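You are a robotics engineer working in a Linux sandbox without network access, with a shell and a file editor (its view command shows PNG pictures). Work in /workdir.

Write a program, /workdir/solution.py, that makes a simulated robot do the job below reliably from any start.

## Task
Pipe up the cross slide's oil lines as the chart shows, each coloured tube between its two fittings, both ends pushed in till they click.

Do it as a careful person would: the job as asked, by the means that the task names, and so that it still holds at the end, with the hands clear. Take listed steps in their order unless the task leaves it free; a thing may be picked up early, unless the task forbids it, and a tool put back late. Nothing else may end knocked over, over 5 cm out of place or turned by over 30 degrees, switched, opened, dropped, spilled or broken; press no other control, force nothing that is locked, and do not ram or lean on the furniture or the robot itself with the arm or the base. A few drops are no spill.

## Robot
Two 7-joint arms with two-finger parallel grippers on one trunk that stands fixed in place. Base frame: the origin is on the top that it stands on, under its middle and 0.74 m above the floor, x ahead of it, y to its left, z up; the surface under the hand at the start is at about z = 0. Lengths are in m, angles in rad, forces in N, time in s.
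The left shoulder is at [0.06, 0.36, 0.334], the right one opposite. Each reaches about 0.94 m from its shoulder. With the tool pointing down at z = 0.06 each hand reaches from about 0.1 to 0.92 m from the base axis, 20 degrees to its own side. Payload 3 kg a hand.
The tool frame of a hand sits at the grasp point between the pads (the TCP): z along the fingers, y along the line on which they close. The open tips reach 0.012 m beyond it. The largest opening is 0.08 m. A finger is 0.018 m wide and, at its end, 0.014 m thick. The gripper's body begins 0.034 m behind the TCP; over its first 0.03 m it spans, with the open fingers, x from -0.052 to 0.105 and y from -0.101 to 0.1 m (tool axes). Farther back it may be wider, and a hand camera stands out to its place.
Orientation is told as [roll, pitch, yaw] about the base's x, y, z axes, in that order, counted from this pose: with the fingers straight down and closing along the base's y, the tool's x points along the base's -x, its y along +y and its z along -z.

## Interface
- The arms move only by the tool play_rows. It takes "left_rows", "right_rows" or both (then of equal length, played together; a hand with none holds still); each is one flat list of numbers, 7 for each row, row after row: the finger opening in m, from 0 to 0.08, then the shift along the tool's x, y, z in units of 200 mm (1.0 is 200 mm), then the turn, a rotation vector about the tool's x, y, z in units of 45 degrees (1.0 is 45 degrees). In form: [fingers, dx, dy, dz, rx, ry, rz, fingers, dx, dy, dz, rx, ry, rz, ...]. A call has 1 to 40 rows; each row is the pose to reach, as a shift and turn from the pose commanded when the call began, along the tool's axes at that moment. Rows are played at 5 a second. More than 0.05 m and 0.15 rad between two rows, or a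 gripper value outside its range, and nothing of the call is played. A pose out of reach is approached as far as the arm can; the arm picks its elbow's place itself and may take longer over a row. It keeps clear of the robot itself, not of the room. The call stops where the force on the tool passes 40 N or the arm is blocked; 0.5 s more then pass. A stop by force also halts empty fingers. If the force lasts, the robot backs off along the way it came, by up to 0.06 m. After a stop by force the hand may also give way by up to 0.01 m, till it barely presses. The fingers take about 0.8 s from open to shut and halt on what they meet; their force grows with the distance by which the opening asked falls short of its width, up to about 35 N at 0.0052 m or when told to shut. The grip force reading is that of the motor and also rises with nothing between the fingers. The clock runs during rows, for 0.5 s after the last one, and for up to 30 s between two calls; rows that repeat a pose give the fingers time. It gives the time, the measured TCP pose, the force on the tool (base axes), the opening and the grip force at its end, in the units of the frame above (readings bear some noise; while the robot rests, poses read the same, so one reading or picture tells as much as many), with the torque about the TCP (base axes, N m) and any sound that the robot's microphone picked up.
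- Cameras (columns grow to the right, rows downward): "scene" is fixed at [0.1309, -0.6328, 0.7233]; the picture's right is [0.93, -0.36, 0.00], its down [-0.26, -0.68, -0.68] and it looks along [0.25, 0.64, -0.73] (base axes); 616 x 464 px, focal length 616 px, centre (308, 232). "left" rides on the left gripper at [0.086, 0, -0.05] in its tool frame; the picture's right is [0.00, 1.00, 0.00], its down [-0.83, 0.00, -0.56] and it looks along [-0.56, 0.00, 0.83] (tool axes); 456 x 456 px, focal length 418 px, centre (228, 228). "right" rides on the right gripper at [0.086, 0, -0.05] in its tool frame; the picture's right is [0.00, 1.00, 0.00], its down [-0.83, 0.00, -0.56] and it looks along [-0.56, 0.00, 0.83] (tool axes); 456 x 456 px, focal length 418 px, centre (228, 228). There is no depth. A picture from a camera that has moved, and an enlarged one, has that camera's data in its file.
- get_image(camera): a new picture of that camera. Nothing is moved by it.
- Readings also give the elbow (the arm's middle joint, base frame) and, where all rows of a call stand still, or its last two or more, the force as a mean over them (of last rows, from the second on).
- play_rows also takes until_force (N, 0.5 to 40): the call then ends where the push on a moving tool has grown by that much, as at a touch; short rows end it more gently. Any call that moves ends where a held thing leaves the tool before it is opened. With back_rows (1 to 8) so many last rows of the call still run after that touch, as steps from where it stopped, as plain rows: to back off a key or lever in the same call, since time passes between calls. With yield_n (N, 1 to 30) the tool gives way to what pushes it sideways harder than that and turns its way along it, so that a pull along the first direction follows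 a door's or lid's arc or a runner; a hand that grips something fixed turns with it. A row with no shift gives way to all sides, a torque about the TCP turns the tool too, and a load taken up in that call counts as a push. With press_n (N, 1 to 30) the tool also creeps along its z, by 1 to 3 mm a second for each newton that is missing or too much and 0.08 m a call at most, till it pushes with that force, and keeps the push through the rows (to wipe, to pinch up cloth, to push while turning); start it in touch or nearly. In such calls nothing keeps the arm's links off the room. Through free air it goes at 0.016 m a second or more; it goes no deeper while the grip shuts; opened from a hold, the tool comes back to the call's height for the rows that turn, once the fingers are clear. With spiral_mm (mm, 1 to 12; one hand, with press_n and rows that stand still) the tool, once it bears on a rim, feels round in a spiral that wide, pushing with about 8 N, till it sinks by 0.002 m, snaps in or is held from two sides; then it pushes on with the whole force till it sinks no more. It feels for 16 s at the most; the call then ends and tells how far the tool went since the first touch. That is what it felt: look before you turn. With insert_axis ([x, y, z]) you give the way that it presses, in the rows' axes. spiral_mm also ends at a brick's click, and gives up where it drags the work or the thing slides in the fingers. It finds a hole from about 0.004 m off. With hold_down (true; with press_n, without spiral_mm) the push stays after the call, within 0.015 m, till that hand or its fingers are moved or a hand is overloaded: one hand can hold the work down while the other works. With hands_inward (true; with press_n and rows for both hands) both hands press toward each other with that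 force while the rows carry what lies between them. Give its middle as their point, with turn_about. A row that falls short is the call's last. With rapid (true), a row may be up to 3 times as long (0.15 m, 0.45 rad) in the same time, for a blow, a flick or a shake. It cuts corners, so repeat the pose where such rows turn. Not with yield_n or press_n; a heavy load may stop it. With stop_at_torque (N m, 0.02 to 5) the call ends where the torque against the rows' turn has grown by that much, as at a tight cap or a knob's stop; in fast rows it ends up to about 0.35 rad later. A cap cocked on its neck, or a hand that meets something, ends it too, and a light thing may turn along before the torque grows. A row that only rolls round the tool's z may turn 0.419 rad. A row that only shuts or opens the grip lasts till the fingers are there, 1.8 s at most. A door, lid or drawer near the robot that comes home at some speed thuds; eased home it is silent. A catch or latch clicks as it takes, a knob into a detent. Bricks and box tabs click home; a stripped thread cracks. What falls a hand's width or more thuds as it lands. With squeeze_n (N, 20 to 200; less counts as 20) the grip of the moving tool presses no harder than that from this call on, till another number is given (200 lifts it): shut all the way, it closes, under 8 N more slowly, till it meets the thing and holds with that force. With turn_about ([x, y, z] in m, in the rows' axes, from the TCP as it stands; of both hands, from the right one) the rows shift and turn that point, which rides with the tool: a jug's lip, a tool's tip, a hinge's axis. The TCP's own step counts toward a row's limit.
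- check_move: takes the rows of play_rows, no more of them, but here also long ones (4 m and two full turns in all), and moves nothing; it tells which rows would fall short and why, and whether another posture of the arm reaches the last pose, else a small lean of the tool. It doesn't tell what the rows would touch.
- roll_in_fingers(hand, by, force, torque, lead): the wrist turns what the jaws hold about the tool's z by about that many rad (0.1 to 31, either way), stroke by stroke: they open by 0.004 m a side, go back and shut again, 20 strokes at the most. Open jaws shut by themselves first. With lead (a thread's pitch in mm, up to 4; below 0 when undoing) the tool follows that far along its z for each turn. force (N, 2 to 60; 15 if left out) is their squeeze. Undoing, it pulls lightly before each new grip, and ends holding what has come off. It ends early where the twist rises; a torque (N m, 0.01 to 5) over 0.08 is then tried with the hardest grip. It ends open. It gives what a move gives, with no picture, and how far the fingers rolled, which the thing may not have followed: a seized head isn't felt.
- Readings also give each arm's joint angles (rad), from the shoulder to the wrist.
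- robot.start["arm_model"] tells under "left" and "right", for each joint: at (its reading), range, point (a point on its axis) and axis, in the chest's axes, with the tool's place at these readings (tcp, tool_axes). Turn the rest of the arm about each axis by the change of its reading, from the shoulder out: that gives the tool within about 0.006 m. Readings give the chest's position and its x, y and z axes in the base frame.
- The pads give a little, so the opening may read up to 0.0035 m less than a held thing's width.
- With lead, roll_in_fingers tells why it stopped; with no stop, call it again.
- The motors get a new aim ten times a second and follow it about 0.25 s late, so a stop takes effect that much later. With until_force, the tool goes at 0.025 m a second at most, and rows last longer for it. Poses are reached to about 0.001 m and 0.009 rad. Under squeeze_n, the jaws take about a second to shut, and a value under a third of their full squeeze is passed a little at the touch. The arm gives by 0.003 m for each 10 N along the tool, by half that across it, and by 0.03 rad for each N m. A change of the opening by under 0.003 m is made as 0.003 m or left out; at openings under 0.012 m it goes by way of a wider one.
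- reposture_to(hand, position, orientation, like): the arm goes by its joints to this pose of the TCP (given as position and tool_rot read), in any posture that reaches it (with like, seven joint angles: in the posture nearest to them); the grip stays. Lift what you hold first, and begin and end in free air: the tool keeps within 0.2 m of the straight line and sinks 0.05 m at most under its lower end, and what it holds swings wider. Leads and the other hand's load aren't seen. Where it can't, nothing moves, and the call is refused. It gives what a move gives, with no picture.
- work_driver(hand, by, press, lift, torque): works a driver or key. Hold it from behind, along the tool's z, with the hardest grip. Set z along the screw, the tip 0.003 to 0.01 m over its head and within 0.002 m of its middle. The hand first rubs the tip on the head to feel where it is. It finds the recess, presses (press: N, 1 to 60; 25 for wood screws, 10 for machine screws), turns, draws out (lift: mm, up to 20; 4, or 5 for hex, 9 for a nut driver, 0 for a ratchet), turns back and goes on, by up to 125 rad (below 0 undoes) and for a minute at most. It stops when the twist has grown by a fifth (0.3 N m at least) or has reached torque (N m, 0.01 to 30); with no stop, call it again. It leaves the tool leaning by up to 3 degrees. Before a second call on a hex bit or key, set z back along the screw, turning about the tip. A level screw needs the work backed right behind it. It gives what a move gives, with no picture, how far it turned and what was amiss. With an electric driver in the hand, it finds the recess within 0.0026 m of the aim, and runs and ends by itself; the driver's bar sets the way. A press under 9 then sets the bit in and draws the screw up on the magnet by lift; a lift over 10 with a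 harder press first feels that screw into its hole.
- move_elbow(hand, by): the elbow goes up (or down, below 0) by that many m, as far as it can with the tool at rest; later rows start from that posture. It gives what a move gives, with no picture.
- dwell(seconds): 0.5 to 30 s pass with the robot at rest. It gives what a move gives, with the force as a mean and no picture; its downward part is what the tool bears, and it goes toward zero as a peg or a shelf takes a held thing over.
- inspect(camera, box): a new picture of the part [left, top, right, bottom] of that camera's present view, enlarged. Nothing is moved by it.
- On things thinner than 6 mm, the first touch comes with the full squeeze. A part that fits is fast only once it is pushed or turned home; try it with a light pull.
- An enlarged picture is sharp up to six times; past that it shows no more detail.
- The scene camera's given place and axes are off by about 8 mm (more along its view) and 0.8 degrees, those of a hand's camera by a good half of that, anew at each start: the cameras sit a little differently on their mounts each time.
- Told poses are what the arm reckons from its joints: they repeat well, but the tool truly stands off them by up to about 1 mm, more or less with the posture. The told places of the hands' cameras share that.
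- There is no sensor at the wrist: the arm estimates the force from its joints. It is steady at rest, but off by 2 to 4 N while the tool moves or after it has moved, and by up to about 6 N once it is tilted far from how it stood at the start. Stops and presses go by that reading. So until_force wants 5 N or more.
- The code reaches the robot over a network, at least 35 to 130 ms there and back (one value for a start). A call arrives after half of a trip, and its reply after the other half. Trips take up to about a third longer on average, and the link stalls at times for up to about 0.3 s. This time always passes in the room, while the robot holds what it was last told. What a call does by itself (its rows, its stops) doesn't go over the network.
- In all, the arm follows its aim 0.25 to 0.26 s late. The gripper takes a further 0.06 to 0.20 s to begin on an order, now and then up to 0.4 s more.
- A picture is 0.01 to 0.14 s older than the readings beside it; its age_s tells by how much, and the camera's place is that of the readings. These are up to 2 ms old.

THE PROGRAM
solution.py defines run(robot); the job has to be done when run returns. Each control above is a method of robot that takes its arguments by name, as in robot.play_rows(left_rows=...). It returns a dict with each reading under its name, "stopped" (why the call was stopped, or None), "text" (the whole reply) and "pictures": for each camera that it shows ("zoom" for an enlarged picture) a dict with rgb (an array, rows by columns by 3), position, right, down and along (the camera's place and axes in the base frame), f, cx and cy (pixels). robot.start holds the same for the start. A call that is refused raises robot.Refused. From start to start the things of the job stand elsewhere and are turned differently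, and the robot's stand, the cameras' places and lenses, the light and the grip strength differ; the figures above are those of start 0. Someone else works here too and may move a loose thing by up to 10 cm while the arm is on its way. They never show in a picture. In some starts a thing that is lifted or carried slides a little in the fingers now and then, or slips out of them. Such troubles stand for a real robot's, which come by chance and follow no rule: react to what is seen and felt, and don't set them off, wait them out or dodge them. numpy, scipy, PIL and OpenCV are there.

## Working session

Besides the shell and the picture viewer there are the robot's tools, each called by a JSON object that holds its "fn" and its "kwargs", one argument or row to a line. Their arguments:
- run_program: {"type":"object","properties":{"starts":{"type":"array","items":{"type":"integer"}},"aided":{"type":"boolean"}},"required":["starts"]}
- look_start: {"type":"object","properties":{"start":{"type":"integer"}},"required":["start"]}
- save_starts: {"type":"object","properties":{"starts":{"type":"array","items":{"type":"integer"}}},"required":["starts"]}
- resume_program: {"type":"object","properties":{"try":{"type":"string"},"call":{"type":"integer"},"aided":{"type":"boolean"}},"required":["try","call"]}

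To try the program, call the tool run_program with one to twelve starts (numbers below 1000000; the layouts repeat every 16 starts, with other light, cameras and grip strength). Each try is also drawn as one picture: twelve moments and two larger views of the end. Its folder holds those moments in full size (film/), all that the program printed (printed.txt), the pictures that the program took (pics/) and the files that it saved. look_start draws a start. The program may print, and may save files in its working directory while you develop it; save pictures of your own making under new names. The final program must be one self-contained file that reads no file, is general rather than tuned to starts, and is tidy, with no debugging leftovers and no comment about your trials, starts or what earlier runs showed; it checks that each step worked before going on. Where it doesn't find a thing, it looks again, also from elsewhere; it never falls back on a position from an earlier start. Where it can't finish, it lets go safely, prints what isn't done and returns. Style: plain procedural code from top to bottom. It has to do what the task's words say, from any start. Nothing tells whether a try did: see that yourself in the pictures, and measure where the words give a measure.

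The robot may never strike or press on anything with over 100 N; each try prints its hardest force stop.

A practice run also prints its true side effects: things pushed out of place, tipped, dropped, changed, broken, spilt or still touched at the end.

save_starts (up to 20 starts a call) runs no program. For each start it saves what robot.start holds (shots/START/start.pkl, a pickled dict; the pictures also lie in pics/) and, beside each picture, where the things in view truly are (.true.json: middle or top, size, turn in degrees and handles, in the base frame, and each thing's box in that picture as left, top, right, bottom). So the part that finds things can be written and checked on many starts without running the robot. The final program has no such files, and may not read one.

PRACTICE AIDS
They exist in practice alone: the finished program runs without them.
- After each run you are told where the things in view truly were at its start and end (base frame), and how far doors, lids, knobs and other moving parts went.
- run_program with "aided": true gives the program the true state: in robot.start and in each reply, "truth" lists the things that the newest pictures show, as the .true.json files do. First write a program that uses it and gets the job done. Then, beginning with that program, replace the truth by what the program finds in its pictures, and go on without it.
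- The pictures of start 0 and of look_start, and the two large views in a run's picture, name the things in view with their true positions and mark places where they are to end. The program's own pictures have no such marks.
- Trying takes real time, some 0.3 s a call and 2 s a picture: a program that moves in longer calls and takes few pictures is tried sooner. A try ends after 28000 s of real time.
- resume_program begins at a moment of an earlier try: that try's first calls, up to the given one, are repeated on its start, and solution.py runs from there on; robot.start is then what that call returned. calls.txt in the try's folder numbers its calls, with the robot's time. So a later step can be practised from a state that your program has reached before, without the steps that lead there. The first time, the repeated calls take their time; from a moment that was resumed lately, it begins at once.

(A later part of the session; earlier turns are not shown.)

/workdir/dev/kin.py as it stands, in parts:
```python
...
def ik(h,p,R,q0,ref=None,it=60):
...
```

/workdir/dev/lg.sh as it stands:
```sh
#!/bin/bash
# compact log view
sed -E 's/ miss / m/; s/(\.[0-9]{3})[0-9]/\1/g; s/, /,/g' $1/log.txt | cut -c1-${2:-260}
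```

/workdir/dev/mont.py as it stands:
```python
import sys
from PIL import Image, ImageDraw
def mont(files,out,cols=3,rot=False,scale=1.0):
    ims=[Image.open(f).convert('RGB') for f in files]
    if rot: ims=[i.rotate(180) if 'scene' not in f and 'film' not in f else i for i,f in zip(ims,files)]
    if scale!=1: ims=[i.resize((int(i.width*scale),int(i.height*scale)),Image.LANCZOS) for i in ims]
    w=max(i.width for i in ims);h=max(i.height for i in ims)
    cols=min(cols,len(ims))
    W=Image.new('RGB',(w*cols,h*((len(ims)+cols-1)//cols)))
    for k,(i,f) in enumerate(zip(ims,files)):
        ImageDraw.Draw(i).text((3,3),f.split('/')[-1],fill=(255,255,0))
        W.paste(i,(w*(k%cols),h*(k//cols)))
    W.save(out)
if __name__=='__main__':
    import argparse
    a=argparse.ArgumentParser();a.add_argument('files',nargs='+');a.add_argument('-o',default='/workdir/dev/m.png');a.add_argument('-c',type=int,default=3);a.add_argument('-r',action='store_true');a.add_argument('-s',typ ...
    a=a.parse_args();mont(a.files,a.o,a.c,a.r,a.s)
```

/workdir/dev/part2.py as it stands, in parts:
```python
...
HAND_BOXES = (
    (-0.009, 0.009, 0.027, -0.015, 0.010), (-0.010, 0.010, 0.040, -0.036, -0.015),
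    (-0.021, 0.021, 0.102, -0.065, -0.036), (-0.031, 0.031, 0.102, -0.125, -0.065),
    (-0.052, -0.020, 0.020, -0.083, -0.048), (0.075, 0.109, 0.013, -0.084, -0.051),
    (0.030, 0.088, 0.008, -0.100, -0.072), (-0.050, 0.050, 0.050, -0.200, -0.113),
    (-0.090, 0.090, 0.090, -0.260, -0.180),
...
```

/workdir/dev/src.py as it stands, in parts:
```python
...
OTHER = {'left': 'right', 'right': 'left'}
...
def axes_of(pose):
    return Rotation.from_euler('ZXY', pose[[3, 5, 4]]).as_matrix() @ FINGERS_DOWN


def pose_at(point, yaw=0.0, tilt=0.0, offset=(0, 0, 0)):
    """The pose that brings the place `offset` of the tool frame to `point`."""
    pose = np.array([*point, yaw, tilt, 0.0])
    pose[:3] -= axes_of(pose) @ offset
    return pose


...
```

View /workdir/start0/pics/000_scene.png

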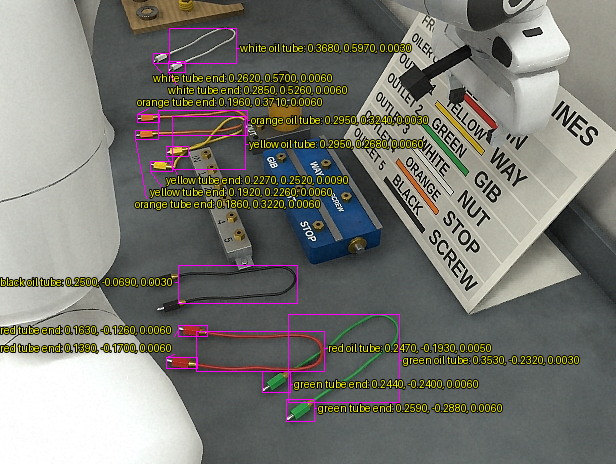

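View /workdir/runs/016_start1/film.png

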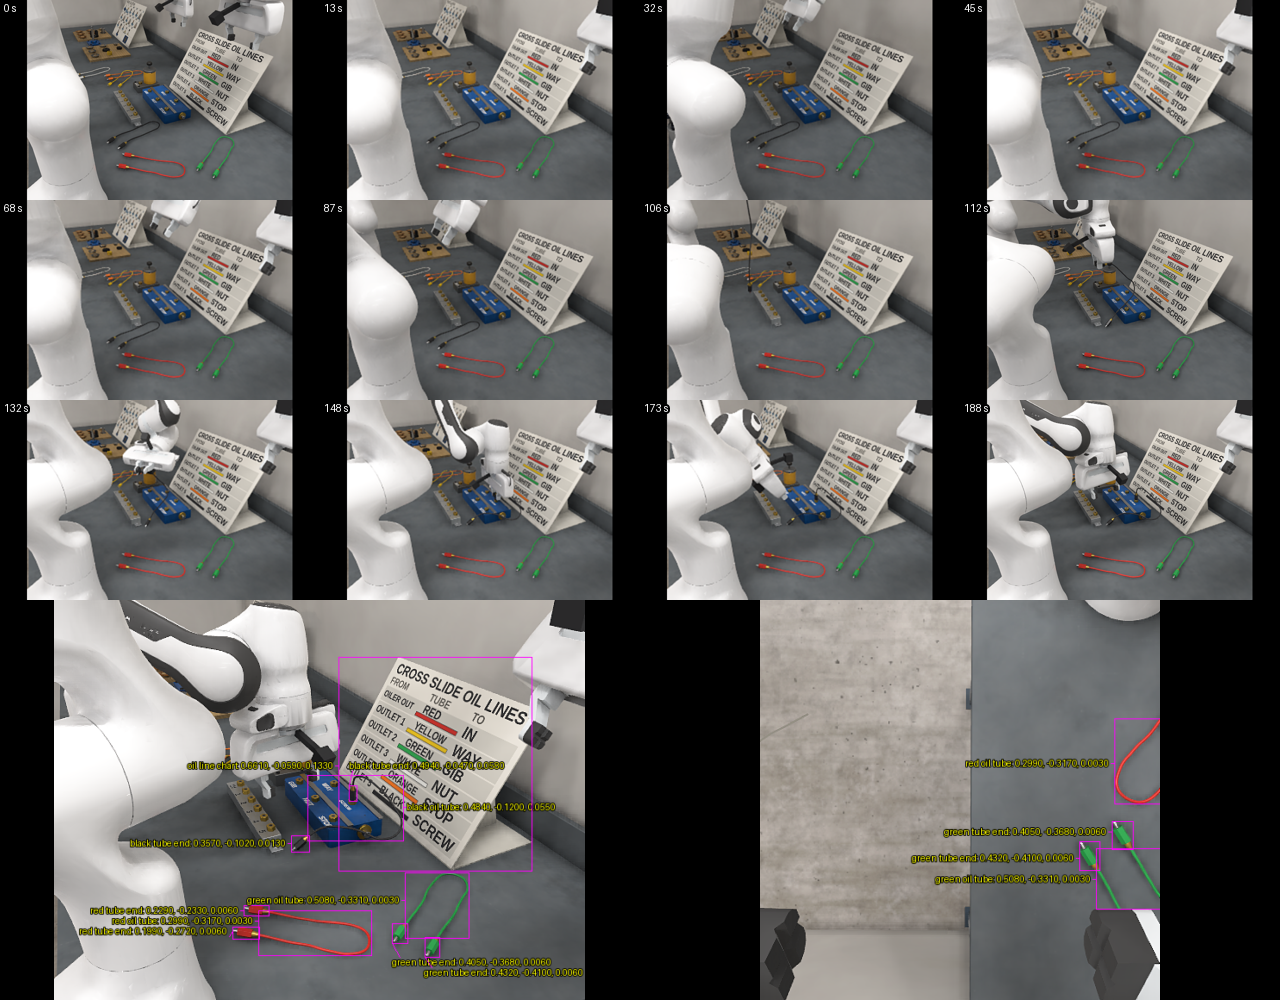

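```bash
cd /workdir; python dev/mont.py -r -c 4 -s 0.7 runs/017_start1/pics/*_zoom.png; cat runs/017_start1/printed.txt | cut -c1-400; bash dev/lg.sh runs/016_start1 200 | sed -n 20,90p
```

```text
-8 -3.2 ['the left tool went since the first touch: [0.0037, 0.0004, -0.0075]', 'heard: snap', 'stopped in row 5 (left hand): it sank and bears again, or is held from'] [  3.8   0.6 -12.4  -5.7  -3.4   2. ] [ 1.1 -1.8  0.6]
  out ['heard: pop'] 0.0129
-12 -2.3 ['the left tool went since the first touch: [0.0058, 0.0001, -0.012]', 'heard: snap', 'stopped in row 5 (left hand): it sank and bears again, or is held from'] [  5.7  -0.1 -14.8 -16.9  -8.7  32.2] [ 2.6 -1.5 -0.3]
  out ['heard: pop'] 0.0125
-16 -3.2 ['the left tool went since the first touch: [-0.0016, 0.0006, -0.0044]', 'stopped in row 5 (left hand): it sank and bears again, or is held from'] [ -1.5   0.5  -9.5   2.3 -38.7   3.8] [-2.  -0.4  4.1]
  out [] 0.0113
-20 -3.1 ['the left tool went since the first touch: [-0.001, 0.0005, 0.0001]', 'stopped in row 5 (left hand): it sank and bears again, or is held from'] [ -1.2   0.8  -9.2  15.5 -28.  -21.4] [-2.  -0.1  1.2]
  out [] 0.0113
-25 -2.9 ['the left tool went since the first touch: [-0.003, 0.0, -0.0013]', 'stopped in row 5 (left hand): it sank and bears again, or is held from'] [ -3.2   0.4 -10.7  10.8 -36.7   3.6] [-1.8 -1.3  2.9]
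  out [] 0.0113
-30 -2.4 ['the left tool went since the first touch: [-0.0038, -0.0008, -0.0036]', 'stopped in row 5 (left hand): it sank and bears again, or is held from'] [ -3.7  -0.7 -15.5  38.  -71.5  13.3] [ 0.6 -1.3 -1.3]
  out [] 0.0113
[28 61] left to [0.262,0.03,0.360,0.0,0.598] m[0.3,0.0,0.3,2.0,1.5] q [0.38,-0.28,0.38,2.27,0.49,1.61,0.63] F [0.0,2.0,0.8] w 0.079  
[29 61] look [('yellow',[0.345,0.253],48,0.42,0.6),('black',[0.199,-0.141],24,0.39,0.2),('black',[0.223,-0.183],36,0.32,0.38)]
[30 68] left to [0.382,-0.14,0.360,0.0,0.598] m[0.7,-0.1,-0.3,2.0,3.5] q [0.48,0.41,0.45,1.49,0.3,1.65,0.9] F [-0.4,-0.7,1.0] w 0.079  
[31 68] look [('black',[0.2,-0.138],36,0.66,0.08),('black',[0.225,-0.181],36,0.64,0.26),('green',[0.403,-0.369],36,0.62,0.1),('red',[0.228,-0.233],-36,0.61,0.59),('red',[0.198,-0.273],-36,0.61,0.53)]
[32 78] left to [0.4,0.58,0.38,0.0,0.598] m[-0.2,0.7,-0.7,6.8,-1.5] q [-0.19,-0.12,-0.24,2.06,-0.26,1.76,-0.39] F [-0.7,0.0,0.0] w 0.079  
[33 79] right to [0.382,-0.42,0.360,0.0,0.598] m[-0.5,0.1,1.1,5.0,-1.5] q [-0.06,-0.3,-0.06,2.28,-0.09,1.75,-0.11] F [-0.4,-1.9,-1.6] w 0.079  
[34 79] look [('green',[0.406,-0.368],36,0.67,0.37),('green',[0.432,-0.41],36,0.66,0.3),('red',[0.198,-0.271],-36,0.57,0.31),('red',[0.228,-0.231],-36,0.56,0.43),('black',[0.226,-0.183],24,0.3,0.58)]
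[34 79] ===== black
[35 87] right to [0.255,-0.159,0.360,0.0,0.598] m[0.9,-0.1,-0.3,-2.0,-5.5] q [0.21,-0.57,0.31,2.5,0.4,1.74,0.38] F [0.3,-2.5,-1.1] w 0.079  
[36 87] look [('black',[0.2,-0.137],36,0.7,0.03),('black',[0.225,-0.181],36,0.66,0.05),('black',[0.343,0.072],156,0.4,0.91)]
[37 87] grasp right (0.012,0.0,False,0.0) [0.19,-0.144,0.013,0.628,0.0] 0.067
[39 90] right to [0.234,-0.111,0.156,0.628,0.598] m[-0.3,1.0,1.0,-2.3,5.5] q [0.34,-0.06,0.54,2.62,0.19,1.17,0.12] F [-2.0,-3.2,0.4] w 0.079  
[40 90] study 0.24 [('black',[0.200,-0.138],30,0.79,0.08)] []
[41 93] right to [0.189,-0.144,0.14,0.523,0.0] m[3.5,0.7,0.6,5.5,28.0] q [0.04,-1.49,1.47,3.04,1.45,1.52,-0.38] F [-1.6,0.0,-0.1] w 0.025  
[42 95] right to [0.189,-0.144,0.033,0.523,0.0] m[-1.1,0.6,-0.1,-1.6,5.0] q [-0.09,-1.28,1.94,2.98,1.89,1.23,-0.44] F [-0.7,-1.4,0.4] w 0.025  
[43 96] right to [0.189,-0.144,0.013,0.523,0.0] m[-0.5,0.7,-0.4,1.4,-2.0] q [-0.13,-1.29,2.03,2.94,1.97,1.2,-0.47] F [-0.9,-0.4,2.9] w 0.025  
[44 98] right fingers 0.0 0.012 27.7 [-1.0,-0.5,2.9]
[45 100] right to [0.189,-0.144,0.073,0.523,0.0] m[0.0,-0.4,-0.1,1.4,0.0] q [0.0,-1.29,1.76,3.03,1.73,1.27,-0.41] F [-1.0,-2.1,-0.5] w 0.012  
[46 101] right to [0.28,-0.145,0.52,0.525,0.0] m[-89.5,1.2,-433.7,0.0,-2.0] q [-0.0,-1.05,1.64,3.03,1.58,1.04,-0.41] F [0.0,-0.4,-0.3] w 0.012  
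[47 106] right to [0.178,-0.047,0.516,0.0,0.0] m[0.2,2.3,0.0,2.0,-2.0] q [-0.26,-1.19,0.69,2.14,0.69,1.99,0.36] F [-1.5,-0.3,-0.9] w 0.012  
[48 108] right to [0.178,-0.047,0.406,0.0,0.0] m[-0.2,0.9,-0.4,4.0,4.0] q [-0.19,-1.36,0.82,2.44,0.84,1.85,0.32] F [-1.2,-0.5,-0.1] w 0.012  
[49 108] scene hang
[50 112] right to [0.338,-0.047,0.226,0.0,0.0] m[-0.1,-1.3,0.2,-5.0,-2.0] q [-0.56,-1.06,1.34,2.53,1.08,1.28,0.07] F [-2.4,0.1,0.4] w 0.012  
[51 112] scene laid
[52 115] right to [0.336,-0.049,0.196,0.7,-0.261] m[0.3,-0.0,0.3,0.5,1.8] q [-0.41,-0.99,1.41,2.7,1.36,0.92,-0.73] F [0.9,-0.9,0.6] w 0.012  
[53 116] right to [0.336,-0.049,0.196,0.7,-0.261] m[0.3,0.1,0.3,-1.5,1.8] q [-0.41,-0.99,1.41,2.7,1.36,0.92,-0.73] F [1.0,-0.9,0.6] w 0.012  
[55 120] left to [0.414,0.015,0.216,0.7,1.309] m[-2.4,0.1,-0.3,-6.8,0.0] q [0.23,0.4,0.18,2.09,0.99,1.6,0.6] F [0.8,1.7,4.4] w 0.03  
[56 122] left to [0.369,-0.021,0.200,0.7,1.309] m[0.1,1.0,0.0,2.2,-2.0] q [0.29,0.38,0.22,2.18,1.07,1.49,0.58] F [1.8,0.8,3.4] w 0.03  
[58 123] left to [0.355,-0.034,0.195,0.7,1.309] m[0.7,-0.6,-0.1,2.2,-2.0] q [0.31,0.38,0.24,2.2,1.1,1.45,0.57] F [2.2,1.3,3.6] w 0.03  
[59 125] left fingers 0.0 0.012 28.0 [1.5,2.3,4.2]
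[60 125] scene both
[61 126] right fingers 0.03 0.029 0.0 [-0.2,-0.8,0.8]
[62 128] right to [0.304,-0.076,0.236,0.7,-0.261] m[0.1,-0.4,-0.8,-1.5,-2.2] q [-0.2,-1.1,1.19,2.82,1.24,1.03,-0.65] F [-1.2,-0.7,0.4] w 0.029  
[63 132] right to [0.4,-0.58,0.38,0.0,0.598] m[-0.3,0.0,1.0,-1.1,-8.5] q [-1.14,-0.16,0.66,2.07,-0.18,1.73,-0.5] F [-2.1,0.2,-0.9] w 0.079  
[64 136] left to [0.493,-0.047,0.18,0.0,0.0] m[0.2,-0.2,-0.3,-7.0,-2.0] q [0.56,0.34,0.2,2.04,-0.09,0.76,0.81] F [0.6,-0.5,0.1] w 0.012  
[65 138] left to [0.493,-0.047,0.18,0.0,0.0] m[-0.1,-0.7,1.0,2.0,-7.0] q [0.57,0.34,0.19,2.04,-0.1,0.77,0.83] F [-0.6,-0.9,-0.6] w 0.012  
[67 140] left to [0.493,-0.047,0.105,0.0,0.0] m[-0.5,-0.6,-0.8,2.0,7.0] q [0.58,0.48,0.17,2.05,-0.13,0.62,0.84] F [-0.2,-0.8,-0.5] w 0.012  
[69 141] left to [0.493,-0.047,0.088,0.0,0.0] m[-0.2,0.7,0.4,4.0,7.0] q [0.59,0.52,0.16,2.04,-0.13,0.6,0.84] F [-0.4,-0.3,0.7] w 0.012  
[71 144] left to [0.493,-0.047,0.077,0.0,0.0] m[0.5,0.3,0.8,-5.0,-5.0] q [0.6,0.54,0.15,2.04,-0.16,0.57,0.86] F [0.3,2.3,0.3] w 0.012 stopped in row 8 (left hand): the force on the tool changed by as 
[72 148] spiral ["left joints allow a turn about the tool's z of: [5.061,-1.92]",'the left tool went since the first touch: [-0.000,0.000,-0.007]','heard: snap','stopped in row 5 (left hand): it sank 
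[73 149] left fingers 0.024 0.023 0.0 [0.6,-1.0,0.0]
[74 152] left to [0.493,-0.046,0.208,-0.005,-0.014] m[0.1,-0.1,0.1,0.0,0.0] q [0.57,0.29,0.19,2.04,-0.09,0.81,0.81] F [-2.0,-0.9,0.5] w 0.023  
[75 152] scene inserted
[76 154] left to [0.261,-0.047,0.360,0.0,0.598] m[0.1,-0.1,-0.4,-2.0,2.5] q [0.58,-0.09,0.32,2.1,0.48,1.54,0.77] F [-0.6,0.4,0.2] w 0.079  
[77 154] look [('black',[0.359,-0.103],0,0.34,0.17)]
[79 154] grasp left (0.012,0.0,False,0.0) [0.346,-0.103,0.013,0.0,0.0] 0.006
[81 158] left to [0.401,-0.103,0.156,0.0,0.598] m[0.9,0.0,0.5,0.9,3.5] q [0.58,0.56,0.26,1.76,0.31,1.28,0.68] F [-1.3,0.7,0.8] w 0.079  
[82 158] study 0.24 [] [([0.494,-0.047,0.058],0.0),([0.357,-0.102,0.013],30.0)]
[83 160] left to [0.261,-0.047,0.360,0.0,0.598] m[-1.4,0.1,-0.7,-1.2,-6.5] q [0.56,-0.1,0.34,2.11,0.48,1.53,0.77] F [0.6,-0.4,0.5] w 0.079  
[84 160] look [('black',[0.359,-0.104],-12,0.31,0.21)]
[85 160] grasp left (0.0,0.0,False,1.0) [0.359,-0.104,0.013,-0.209,0.0] 0.007
[87 163] left to [0.401,-0.113,0.156,-0.209,0.598] m[0.4,1.5,-1.2,2.3,7.5] q [0.62,0.62,0.26,1.65,0.2,1.39,0.58] F [-1.0,0.4,-0.5] w 0.079  
[88 163] study 0.24 [] [([0.494,-0.047,0.058],0.0),([0.357,-0.102,0.013],30.0)]
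[89 166] left to [0.261,-0.047,0.360,0.0,0.598] m[-1.7,0.9,0.2,-4.2,-3.5] q [0.57,-0.1,0.33,2.11,0.49,1.54,0.77] F [0.6,0.5,0.3] w 0.079  
[90 166] look [('black',[0.36,-0.103],0,0.29,0.17)]
[92 166] grasp left (0.0,0.0,True,1.6) [0.360,-0.103,0.013,-3.141,0.0] 0.015
[94 173] left to [0.317,-0.103,0.156,-3.141,0.598] m[0.4,0.2,-0.1,2.5,3.5] q [0.65,0.23,0.5,2.35,-1.21,0.7,-1.0] F [-0.1,-2.5,-0.1] w 0.079  
[95 173] study 0.24 [('black',[0.350,-0.100],-18,0.28,0.1)] [([0.494,-0.047,0.058],0.0),([0.357,-0.102,0.013],30.0)]
[97 183] left to [0.350,-0.100,0.14,2.827,0.0] m[-5.8,-0.6,2.4,-7275.4,98.0] q [2.31,0.93,-1.34,2.22,1.23,0.99,2.07] F [0.5,-0.5,-0.5] w 0.026  
[98 184] left fingers 0.026 0.026 0.1 [0.5,-0.4,-0.5]
[99 185] left to [0.344,-0.101,0.262,-4.448,0.098] m[0.1,0.3,-118.1,0.0,0.0] q [2.32,0.93,-1.35,2.22,1.23,0.99,2.08] F [-0.4,-1.9,0.8] w 0.026  
[100 186] left to [0.261,-0.047,0.360,0.0,0.598] m[82.8,-53.1,-216.0,-4448.0,-500.5] q [2.32,0.93,-1.35,2.22,1.23,0.99,2.08] F [-0.4,-2.0,0.8] w 0.079  
[101 186] look []
```

View /workdir/dev/m.png

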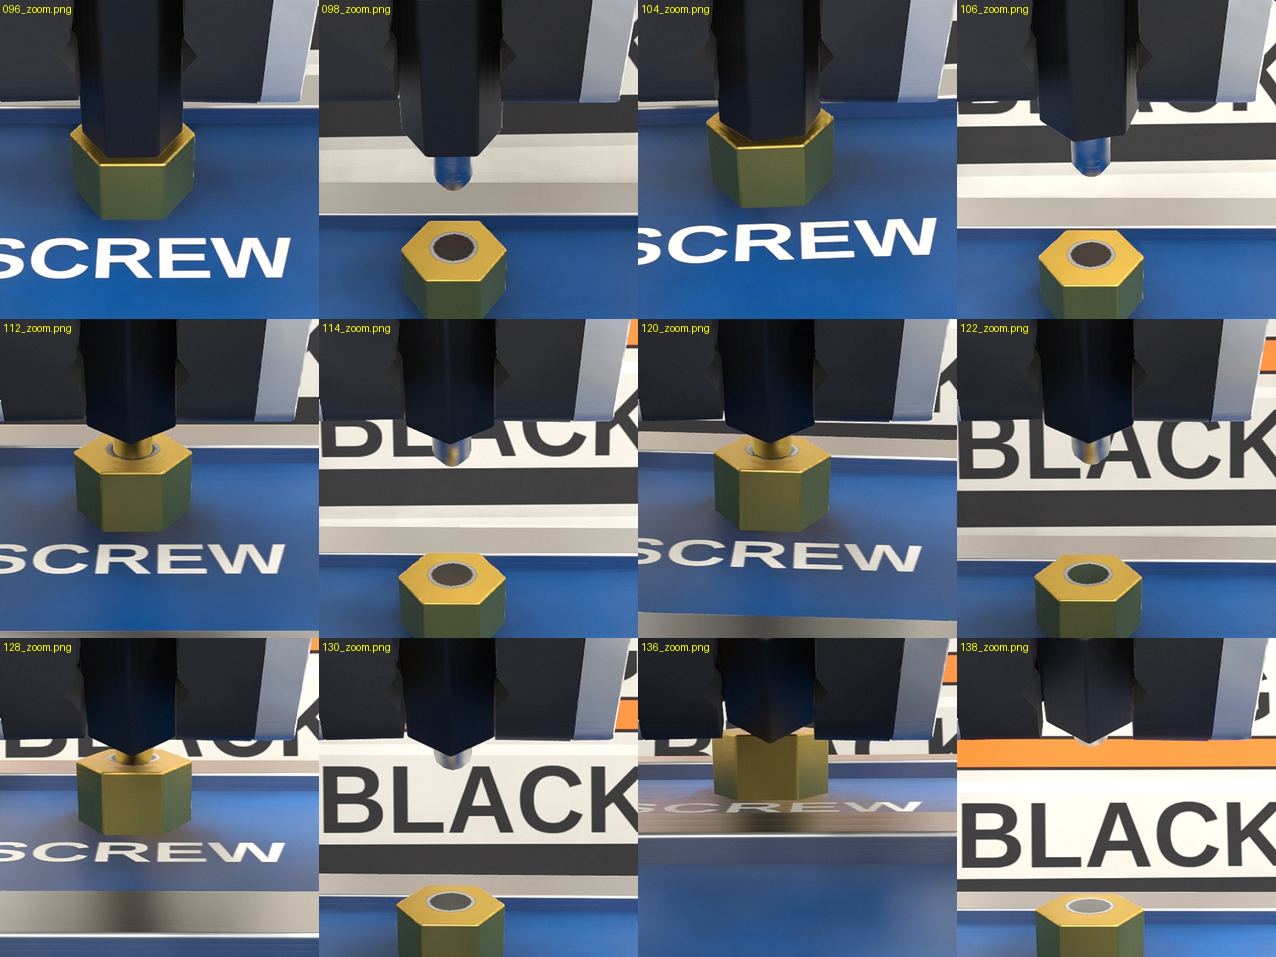

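View /workdir/dev/o0.png

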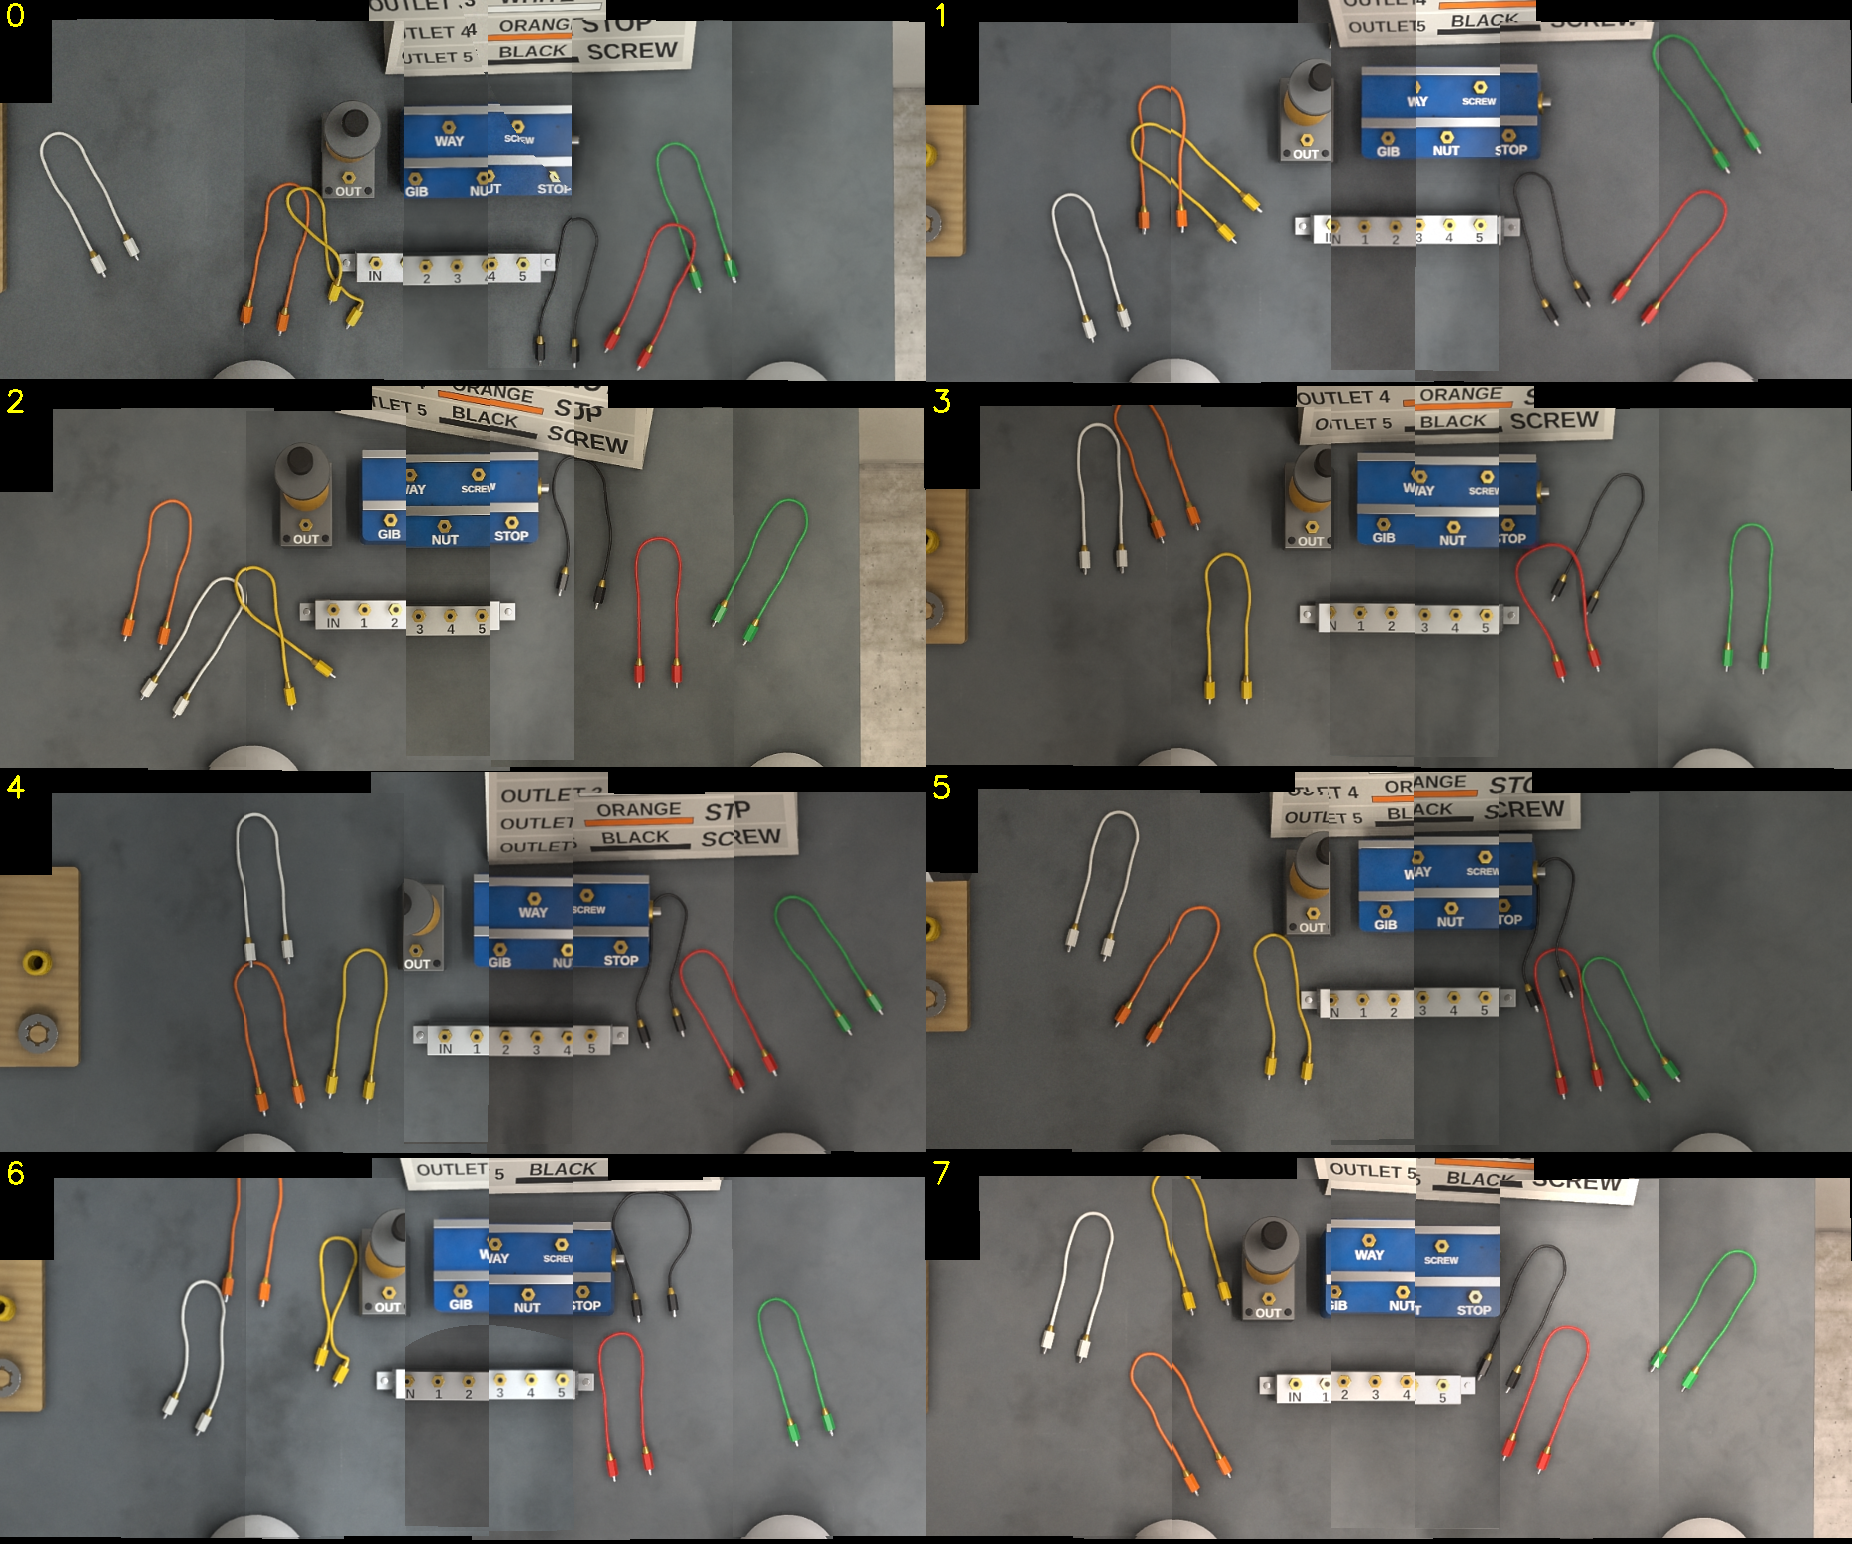

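View /workdir/dev/o1.png

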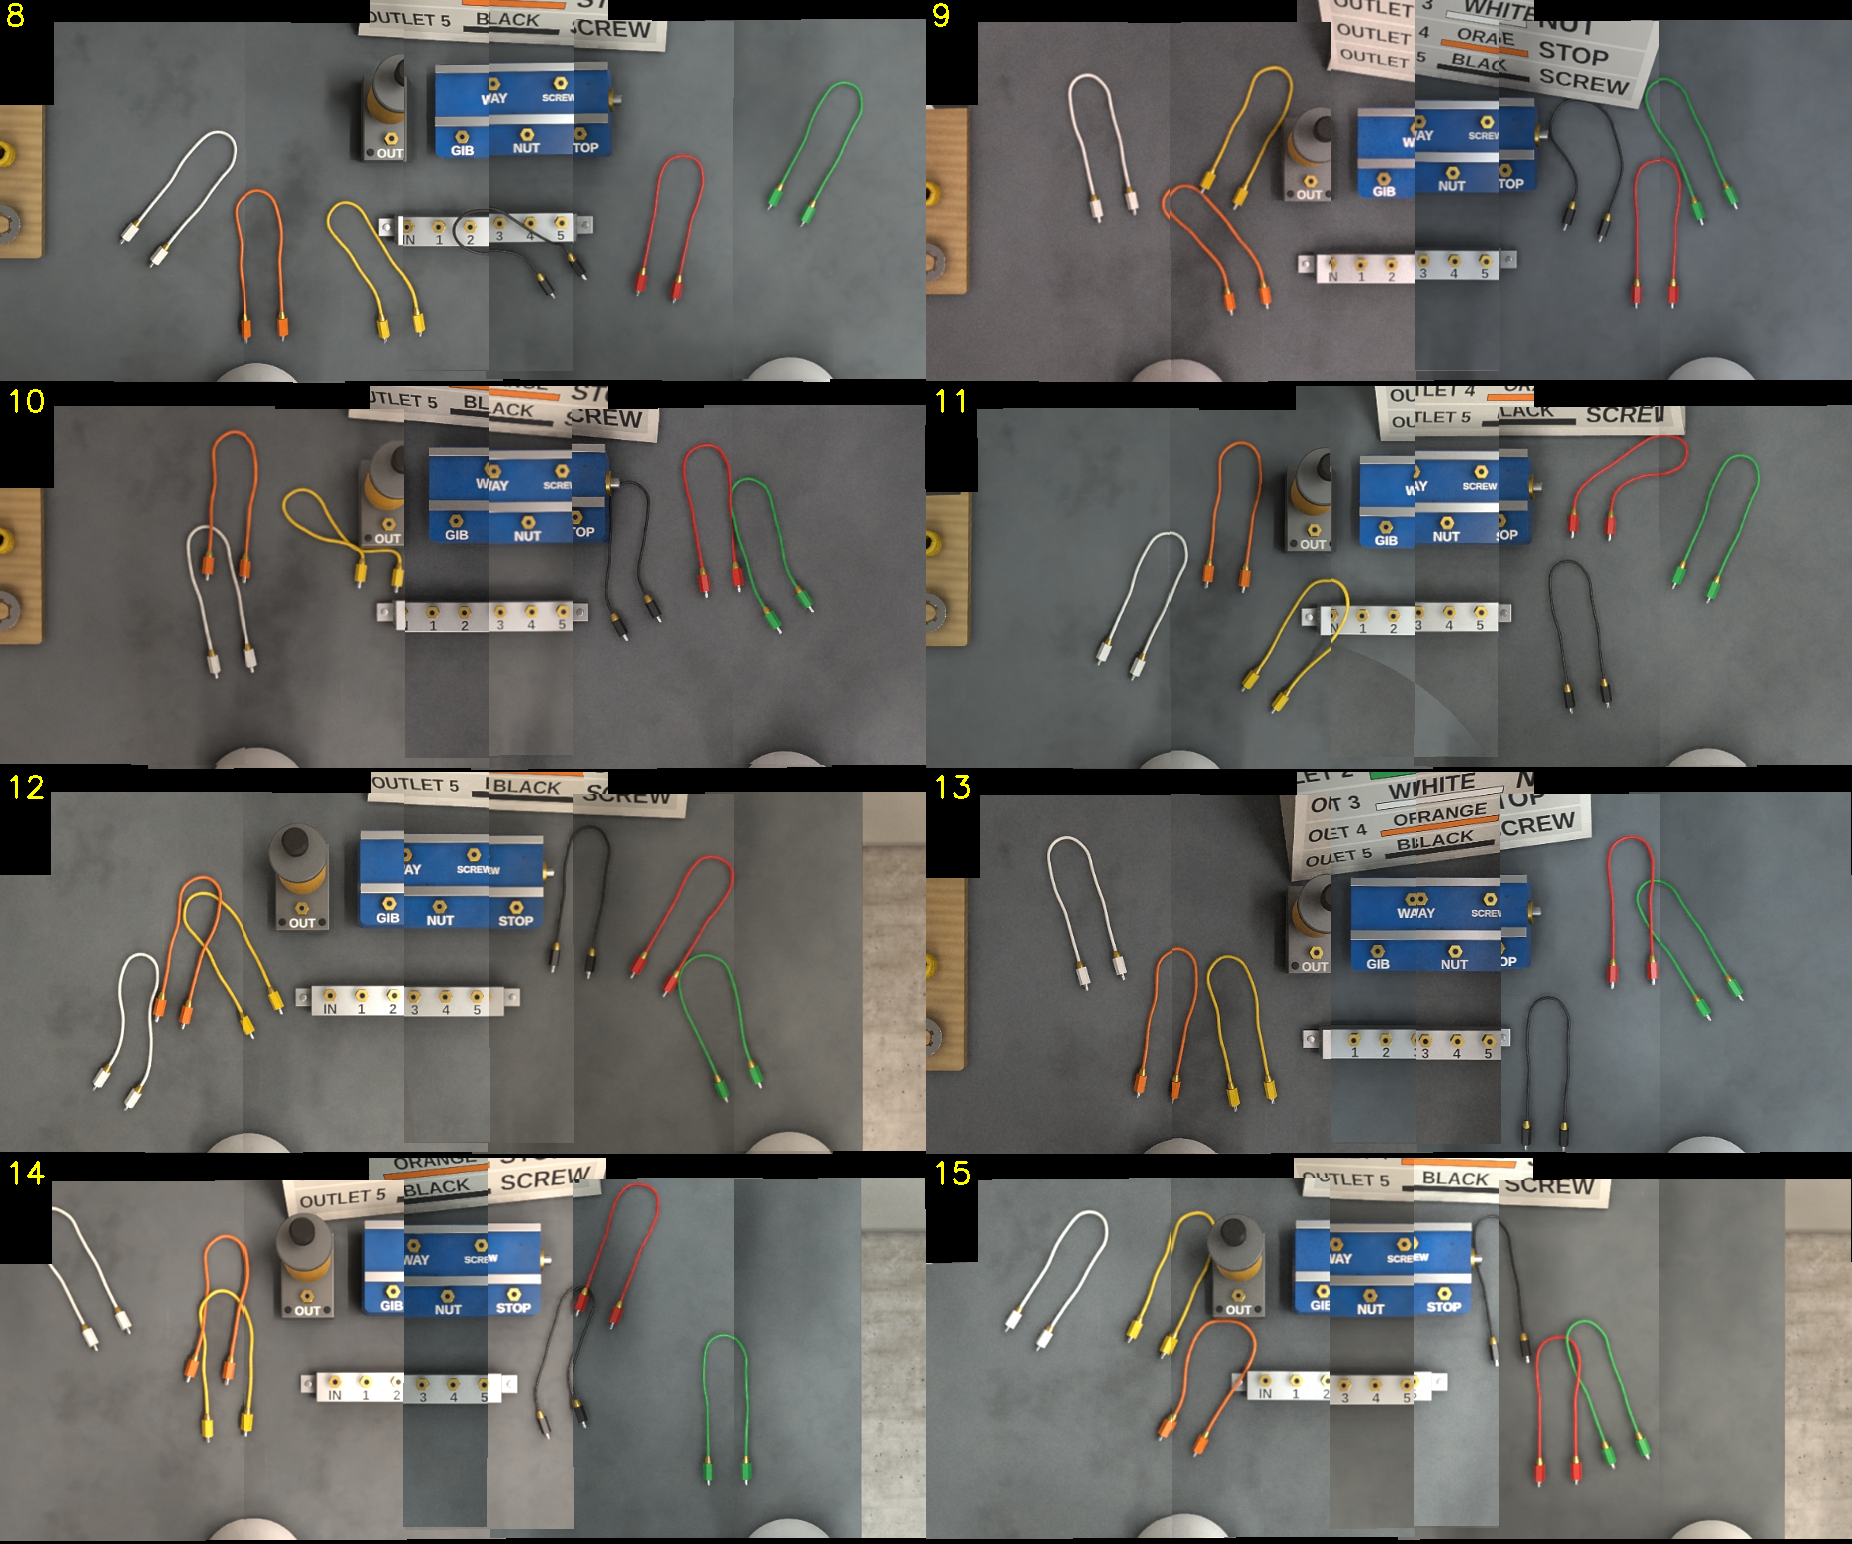

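```bash
cd /workdir/dev; cat src.py part2.py > s2.py; cat > t8.py <<'E'
from s2 import *
import kin
FG=np.array([-0.0015,0,0.0066]);FT=np.array([0,0,0.022])
def poses(s,place,phi,lean,qlean=0,psi=0):
    P=pose_at(place,psi-s*np.pi/2,-(np.pi/2-phi)-lean,FG)
    Q=np.array([*place,psi,qlean,s*phi]);Q[:3]-=axes_of(Q)@FT
    return P,Q
def boxes(op):
    b=[list(x) for x in HAND_BOXES]
    fing=[(-0.009,0.009,sg*op/2,sg*(op/2+0.014),-0.015,0.010) for sg in (1,-1)]+[(-0.010,0.010,sg*op/2,sg*(op/2+0.027),-0.036,-0.015) for sg in (1,-1)]
    return [(a,b_,min(c,d),max(c,d),e,f) for a,b_,c,d,e,f in fing]+[(x0,x1,-y,y,z0,z1) for x0,x1,y,z0,z1 in HAND_BOXES[2:]]
def pts(op):
    return np.concatenate([np.stack(np.meshgrid(*(np.linspace(a,b,int((b-a)/0.004)+2) for a,b in ((x0,x1),(y0,y1),(z0,z1)))),-1).reshape(-1,3) for x0,x1,y0,y1,z0,z1 in boxes(op)])
def gap(P,Q,oP,oQ):
    w=pts(oQ)@axes_of(Q).T+Q[:3];l=(w-P[:3])@axes_of(P);out=[]
    for x0,x1,y0,y1,z0,z1 in boxes(oP):
        d=np.maximum(np.array([x0,y0,z0])-l,l-np.array([x1,y1,z1]));out.append((np.linalg.norm(np.maximum(d,0),axis=1)+np.minimum(d.max(1),0)).min())
    return np.round(np.array(out)*1000).astype(int)
for lean in (0,5,10):
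  for ql in (0,-22):
    P,Q=poses(1,np.array([.3,0,.3]),np.radians(50),np.radians(lean),np.radians(ql))
    print(lean,ql,gap(P,Q,0.013,0.04),gap(P,Q,0.03,0.012))
q0=np.array([.2,0,.2,2.3,0,1,0])
mg=lambda q:np.minimum(q-kin.LO,kin.HI-q).min()
for place in ([0.3,0.05,0.18],[0.3,-0.15,0.18],[0.33,0.22,0.18],[0.25,0.05,0.45],[0.25,-0.15,0.45],[0.3,0.25,0.45]):
  for s,g in ((1,'left'),(-1,'right')):
    for phi in (50,):
        P,Q=poses(s,np.array(place),np.radians(phi),np.radians(5))
        qp,ep=kin.ik(g,P[:3],axes_of(P),q0);qq,eq=kin.ik(OTHER[g],Q[:3],axes_of(Q),q0)
        print(place,g,phi,'P',np.round(qp,1),round(ep,3),round(mg(qp),2),'Q',np.round(qq,1),round(eq,3),round(mg(qq),2))
print(kin.LO,kin.HI)
E
python t8.py
```

```text
0 0 [ 4  4  3  3  9 26  7 92 62 20 85] [ 7  7  7  7 20 28  7 96 73 20 85]
0 -22 [ 7  0  7 -1  9 16  4 87 60 18 85] [13  2 13  3 15 16  4 92 71 18 85]
5 0 [ 6  6  6  6 10 30 11 95 65 29 90] [ 8  8  8  8 24 35 12 98 75 29 90]
5 -22 [ 9  2  8  1  9 23  8 91 62 23 89] [13  2 14  3 19 23  8 94 72 23 89]
10 0 [ 8  8  7  7 11 35 15 98 68 39 96] [  8   8  10  10  25  41  18 100  77  39  96]
10 -22 [11  4 10  3 10 29 13 94 65 31 94] [14  2 15  5 22 29 13 96 74 31 94]
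[0.3, 0.05, 0.18] left 50 P [ 0.4 -0.3  0.4  2.9  1.8  0.6 -2.3] 0.0 0.17 Q [ 0.5 -0.1  0.5  2.7  2.   0.5 -0.8] 0.0 0.38
[0.3, 0.05, 0.18] right 50 P [ 0.5 -0.   0.5  2.6  1.9  0.4 -2.3] 0.0 0.43 Q [ 0.4 -0.3  0.3  2.9  1.8  0.7 -0.8] 0.0 0.13
[0.3, -0.15, 0.18] left 50 P [ 0.7  0.2  0.5  2.3  1.9  0.2 -2.3] 0.0 0.73 Q [ 0.3 -0.5  0.1  3.   1.4  0.9 -0.8] 0.033 0.0
[0.3, -0.15, 0.18] right 50 P [ 0.3 -0.5  0.2  3.   1.5  0.7 -2.3] 0.016 0.0 Q [ 0.6  0.2  0.5  2.4  2.1  0.3 -0.9] 0.0 0.67
[0.33, 0.22, 0.18] left 50 P [ 0.2 -0.5 -0.   3.   1.2  0.9 -2.4] 0.0 0.01 Q [ 0.7  0.4  0.5  2.1  1.9  0.2 -0.8] 0.0 0.79
[0.33, 0.22, 0.18] right 50 P [ 0.7  0.4  0.6  2.1  1.7  0.1 -2.1] 0.0 0.68 Q [ 0.1 -0.5 -0.   3.   1.1  1.  -0.8] 0.0 0.01
[0.25, 0.05, 0.45] left 50 P [ 0.5 -1.   0.2  2.8  1.   1.  -1.3] 0.0 0.28 Q [ 0.6 -0.8  0.4  2.6  1.1  0.8  0.3] 0.0 0.41
[0.25, 0.05, 0.45] right 50 P [ 0.6 -0.7  0.4  2.6  1.   0.8 -1.2] 0.0 0.44 Q [ 0.4 -1.1  0.2  2.8  1.   1.1  0.2] 0.0 0.25
[0.25, -0.15, 0.45] left 50 P [ 0.7 -0.4  0.5  2.4  1.   0.6 -1.1] 0.0 0.66 Q [ 0.2 -1.3  0.   2.8  0.9  1.4  0.1] 0.0 0.2
[0.25, -0.15, 0.45] right 50 P [ 0.3 -1.2  0.1  2.8  0.8  1.4 -1.4] 0.0 0.2 Q [ 0.7 -0.5  0.5  2.4  1.1  0.6  0.4] 0.0 0.62
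[0.3, 0.25, 0.45] left 50 P [ 0.  -1.1 -0.1  2.7  0.7  1.5 -1.6] 0.0 0.31 Q [ 0.6 -0.1  0.6  2.1  0.9  0.4  0.5] 0.0 0.94
[0.3, 0.25, 0.45] right 50 P [ 0.6 -0.   0.6  2.1  0.7  0.5 -0.9] 0.0 0.98 Q [-0.  -1.  -0.2  2.7  0.7  1.6 -0.1] 0.0 0.33
[-2.86234 -1.72788 -2.86234  0.10472 -2.86234 -0.57596 -3.64774] [2.86234 1.72788 2.86234 3.03687 2.86234 3.12414 2.07694]
```

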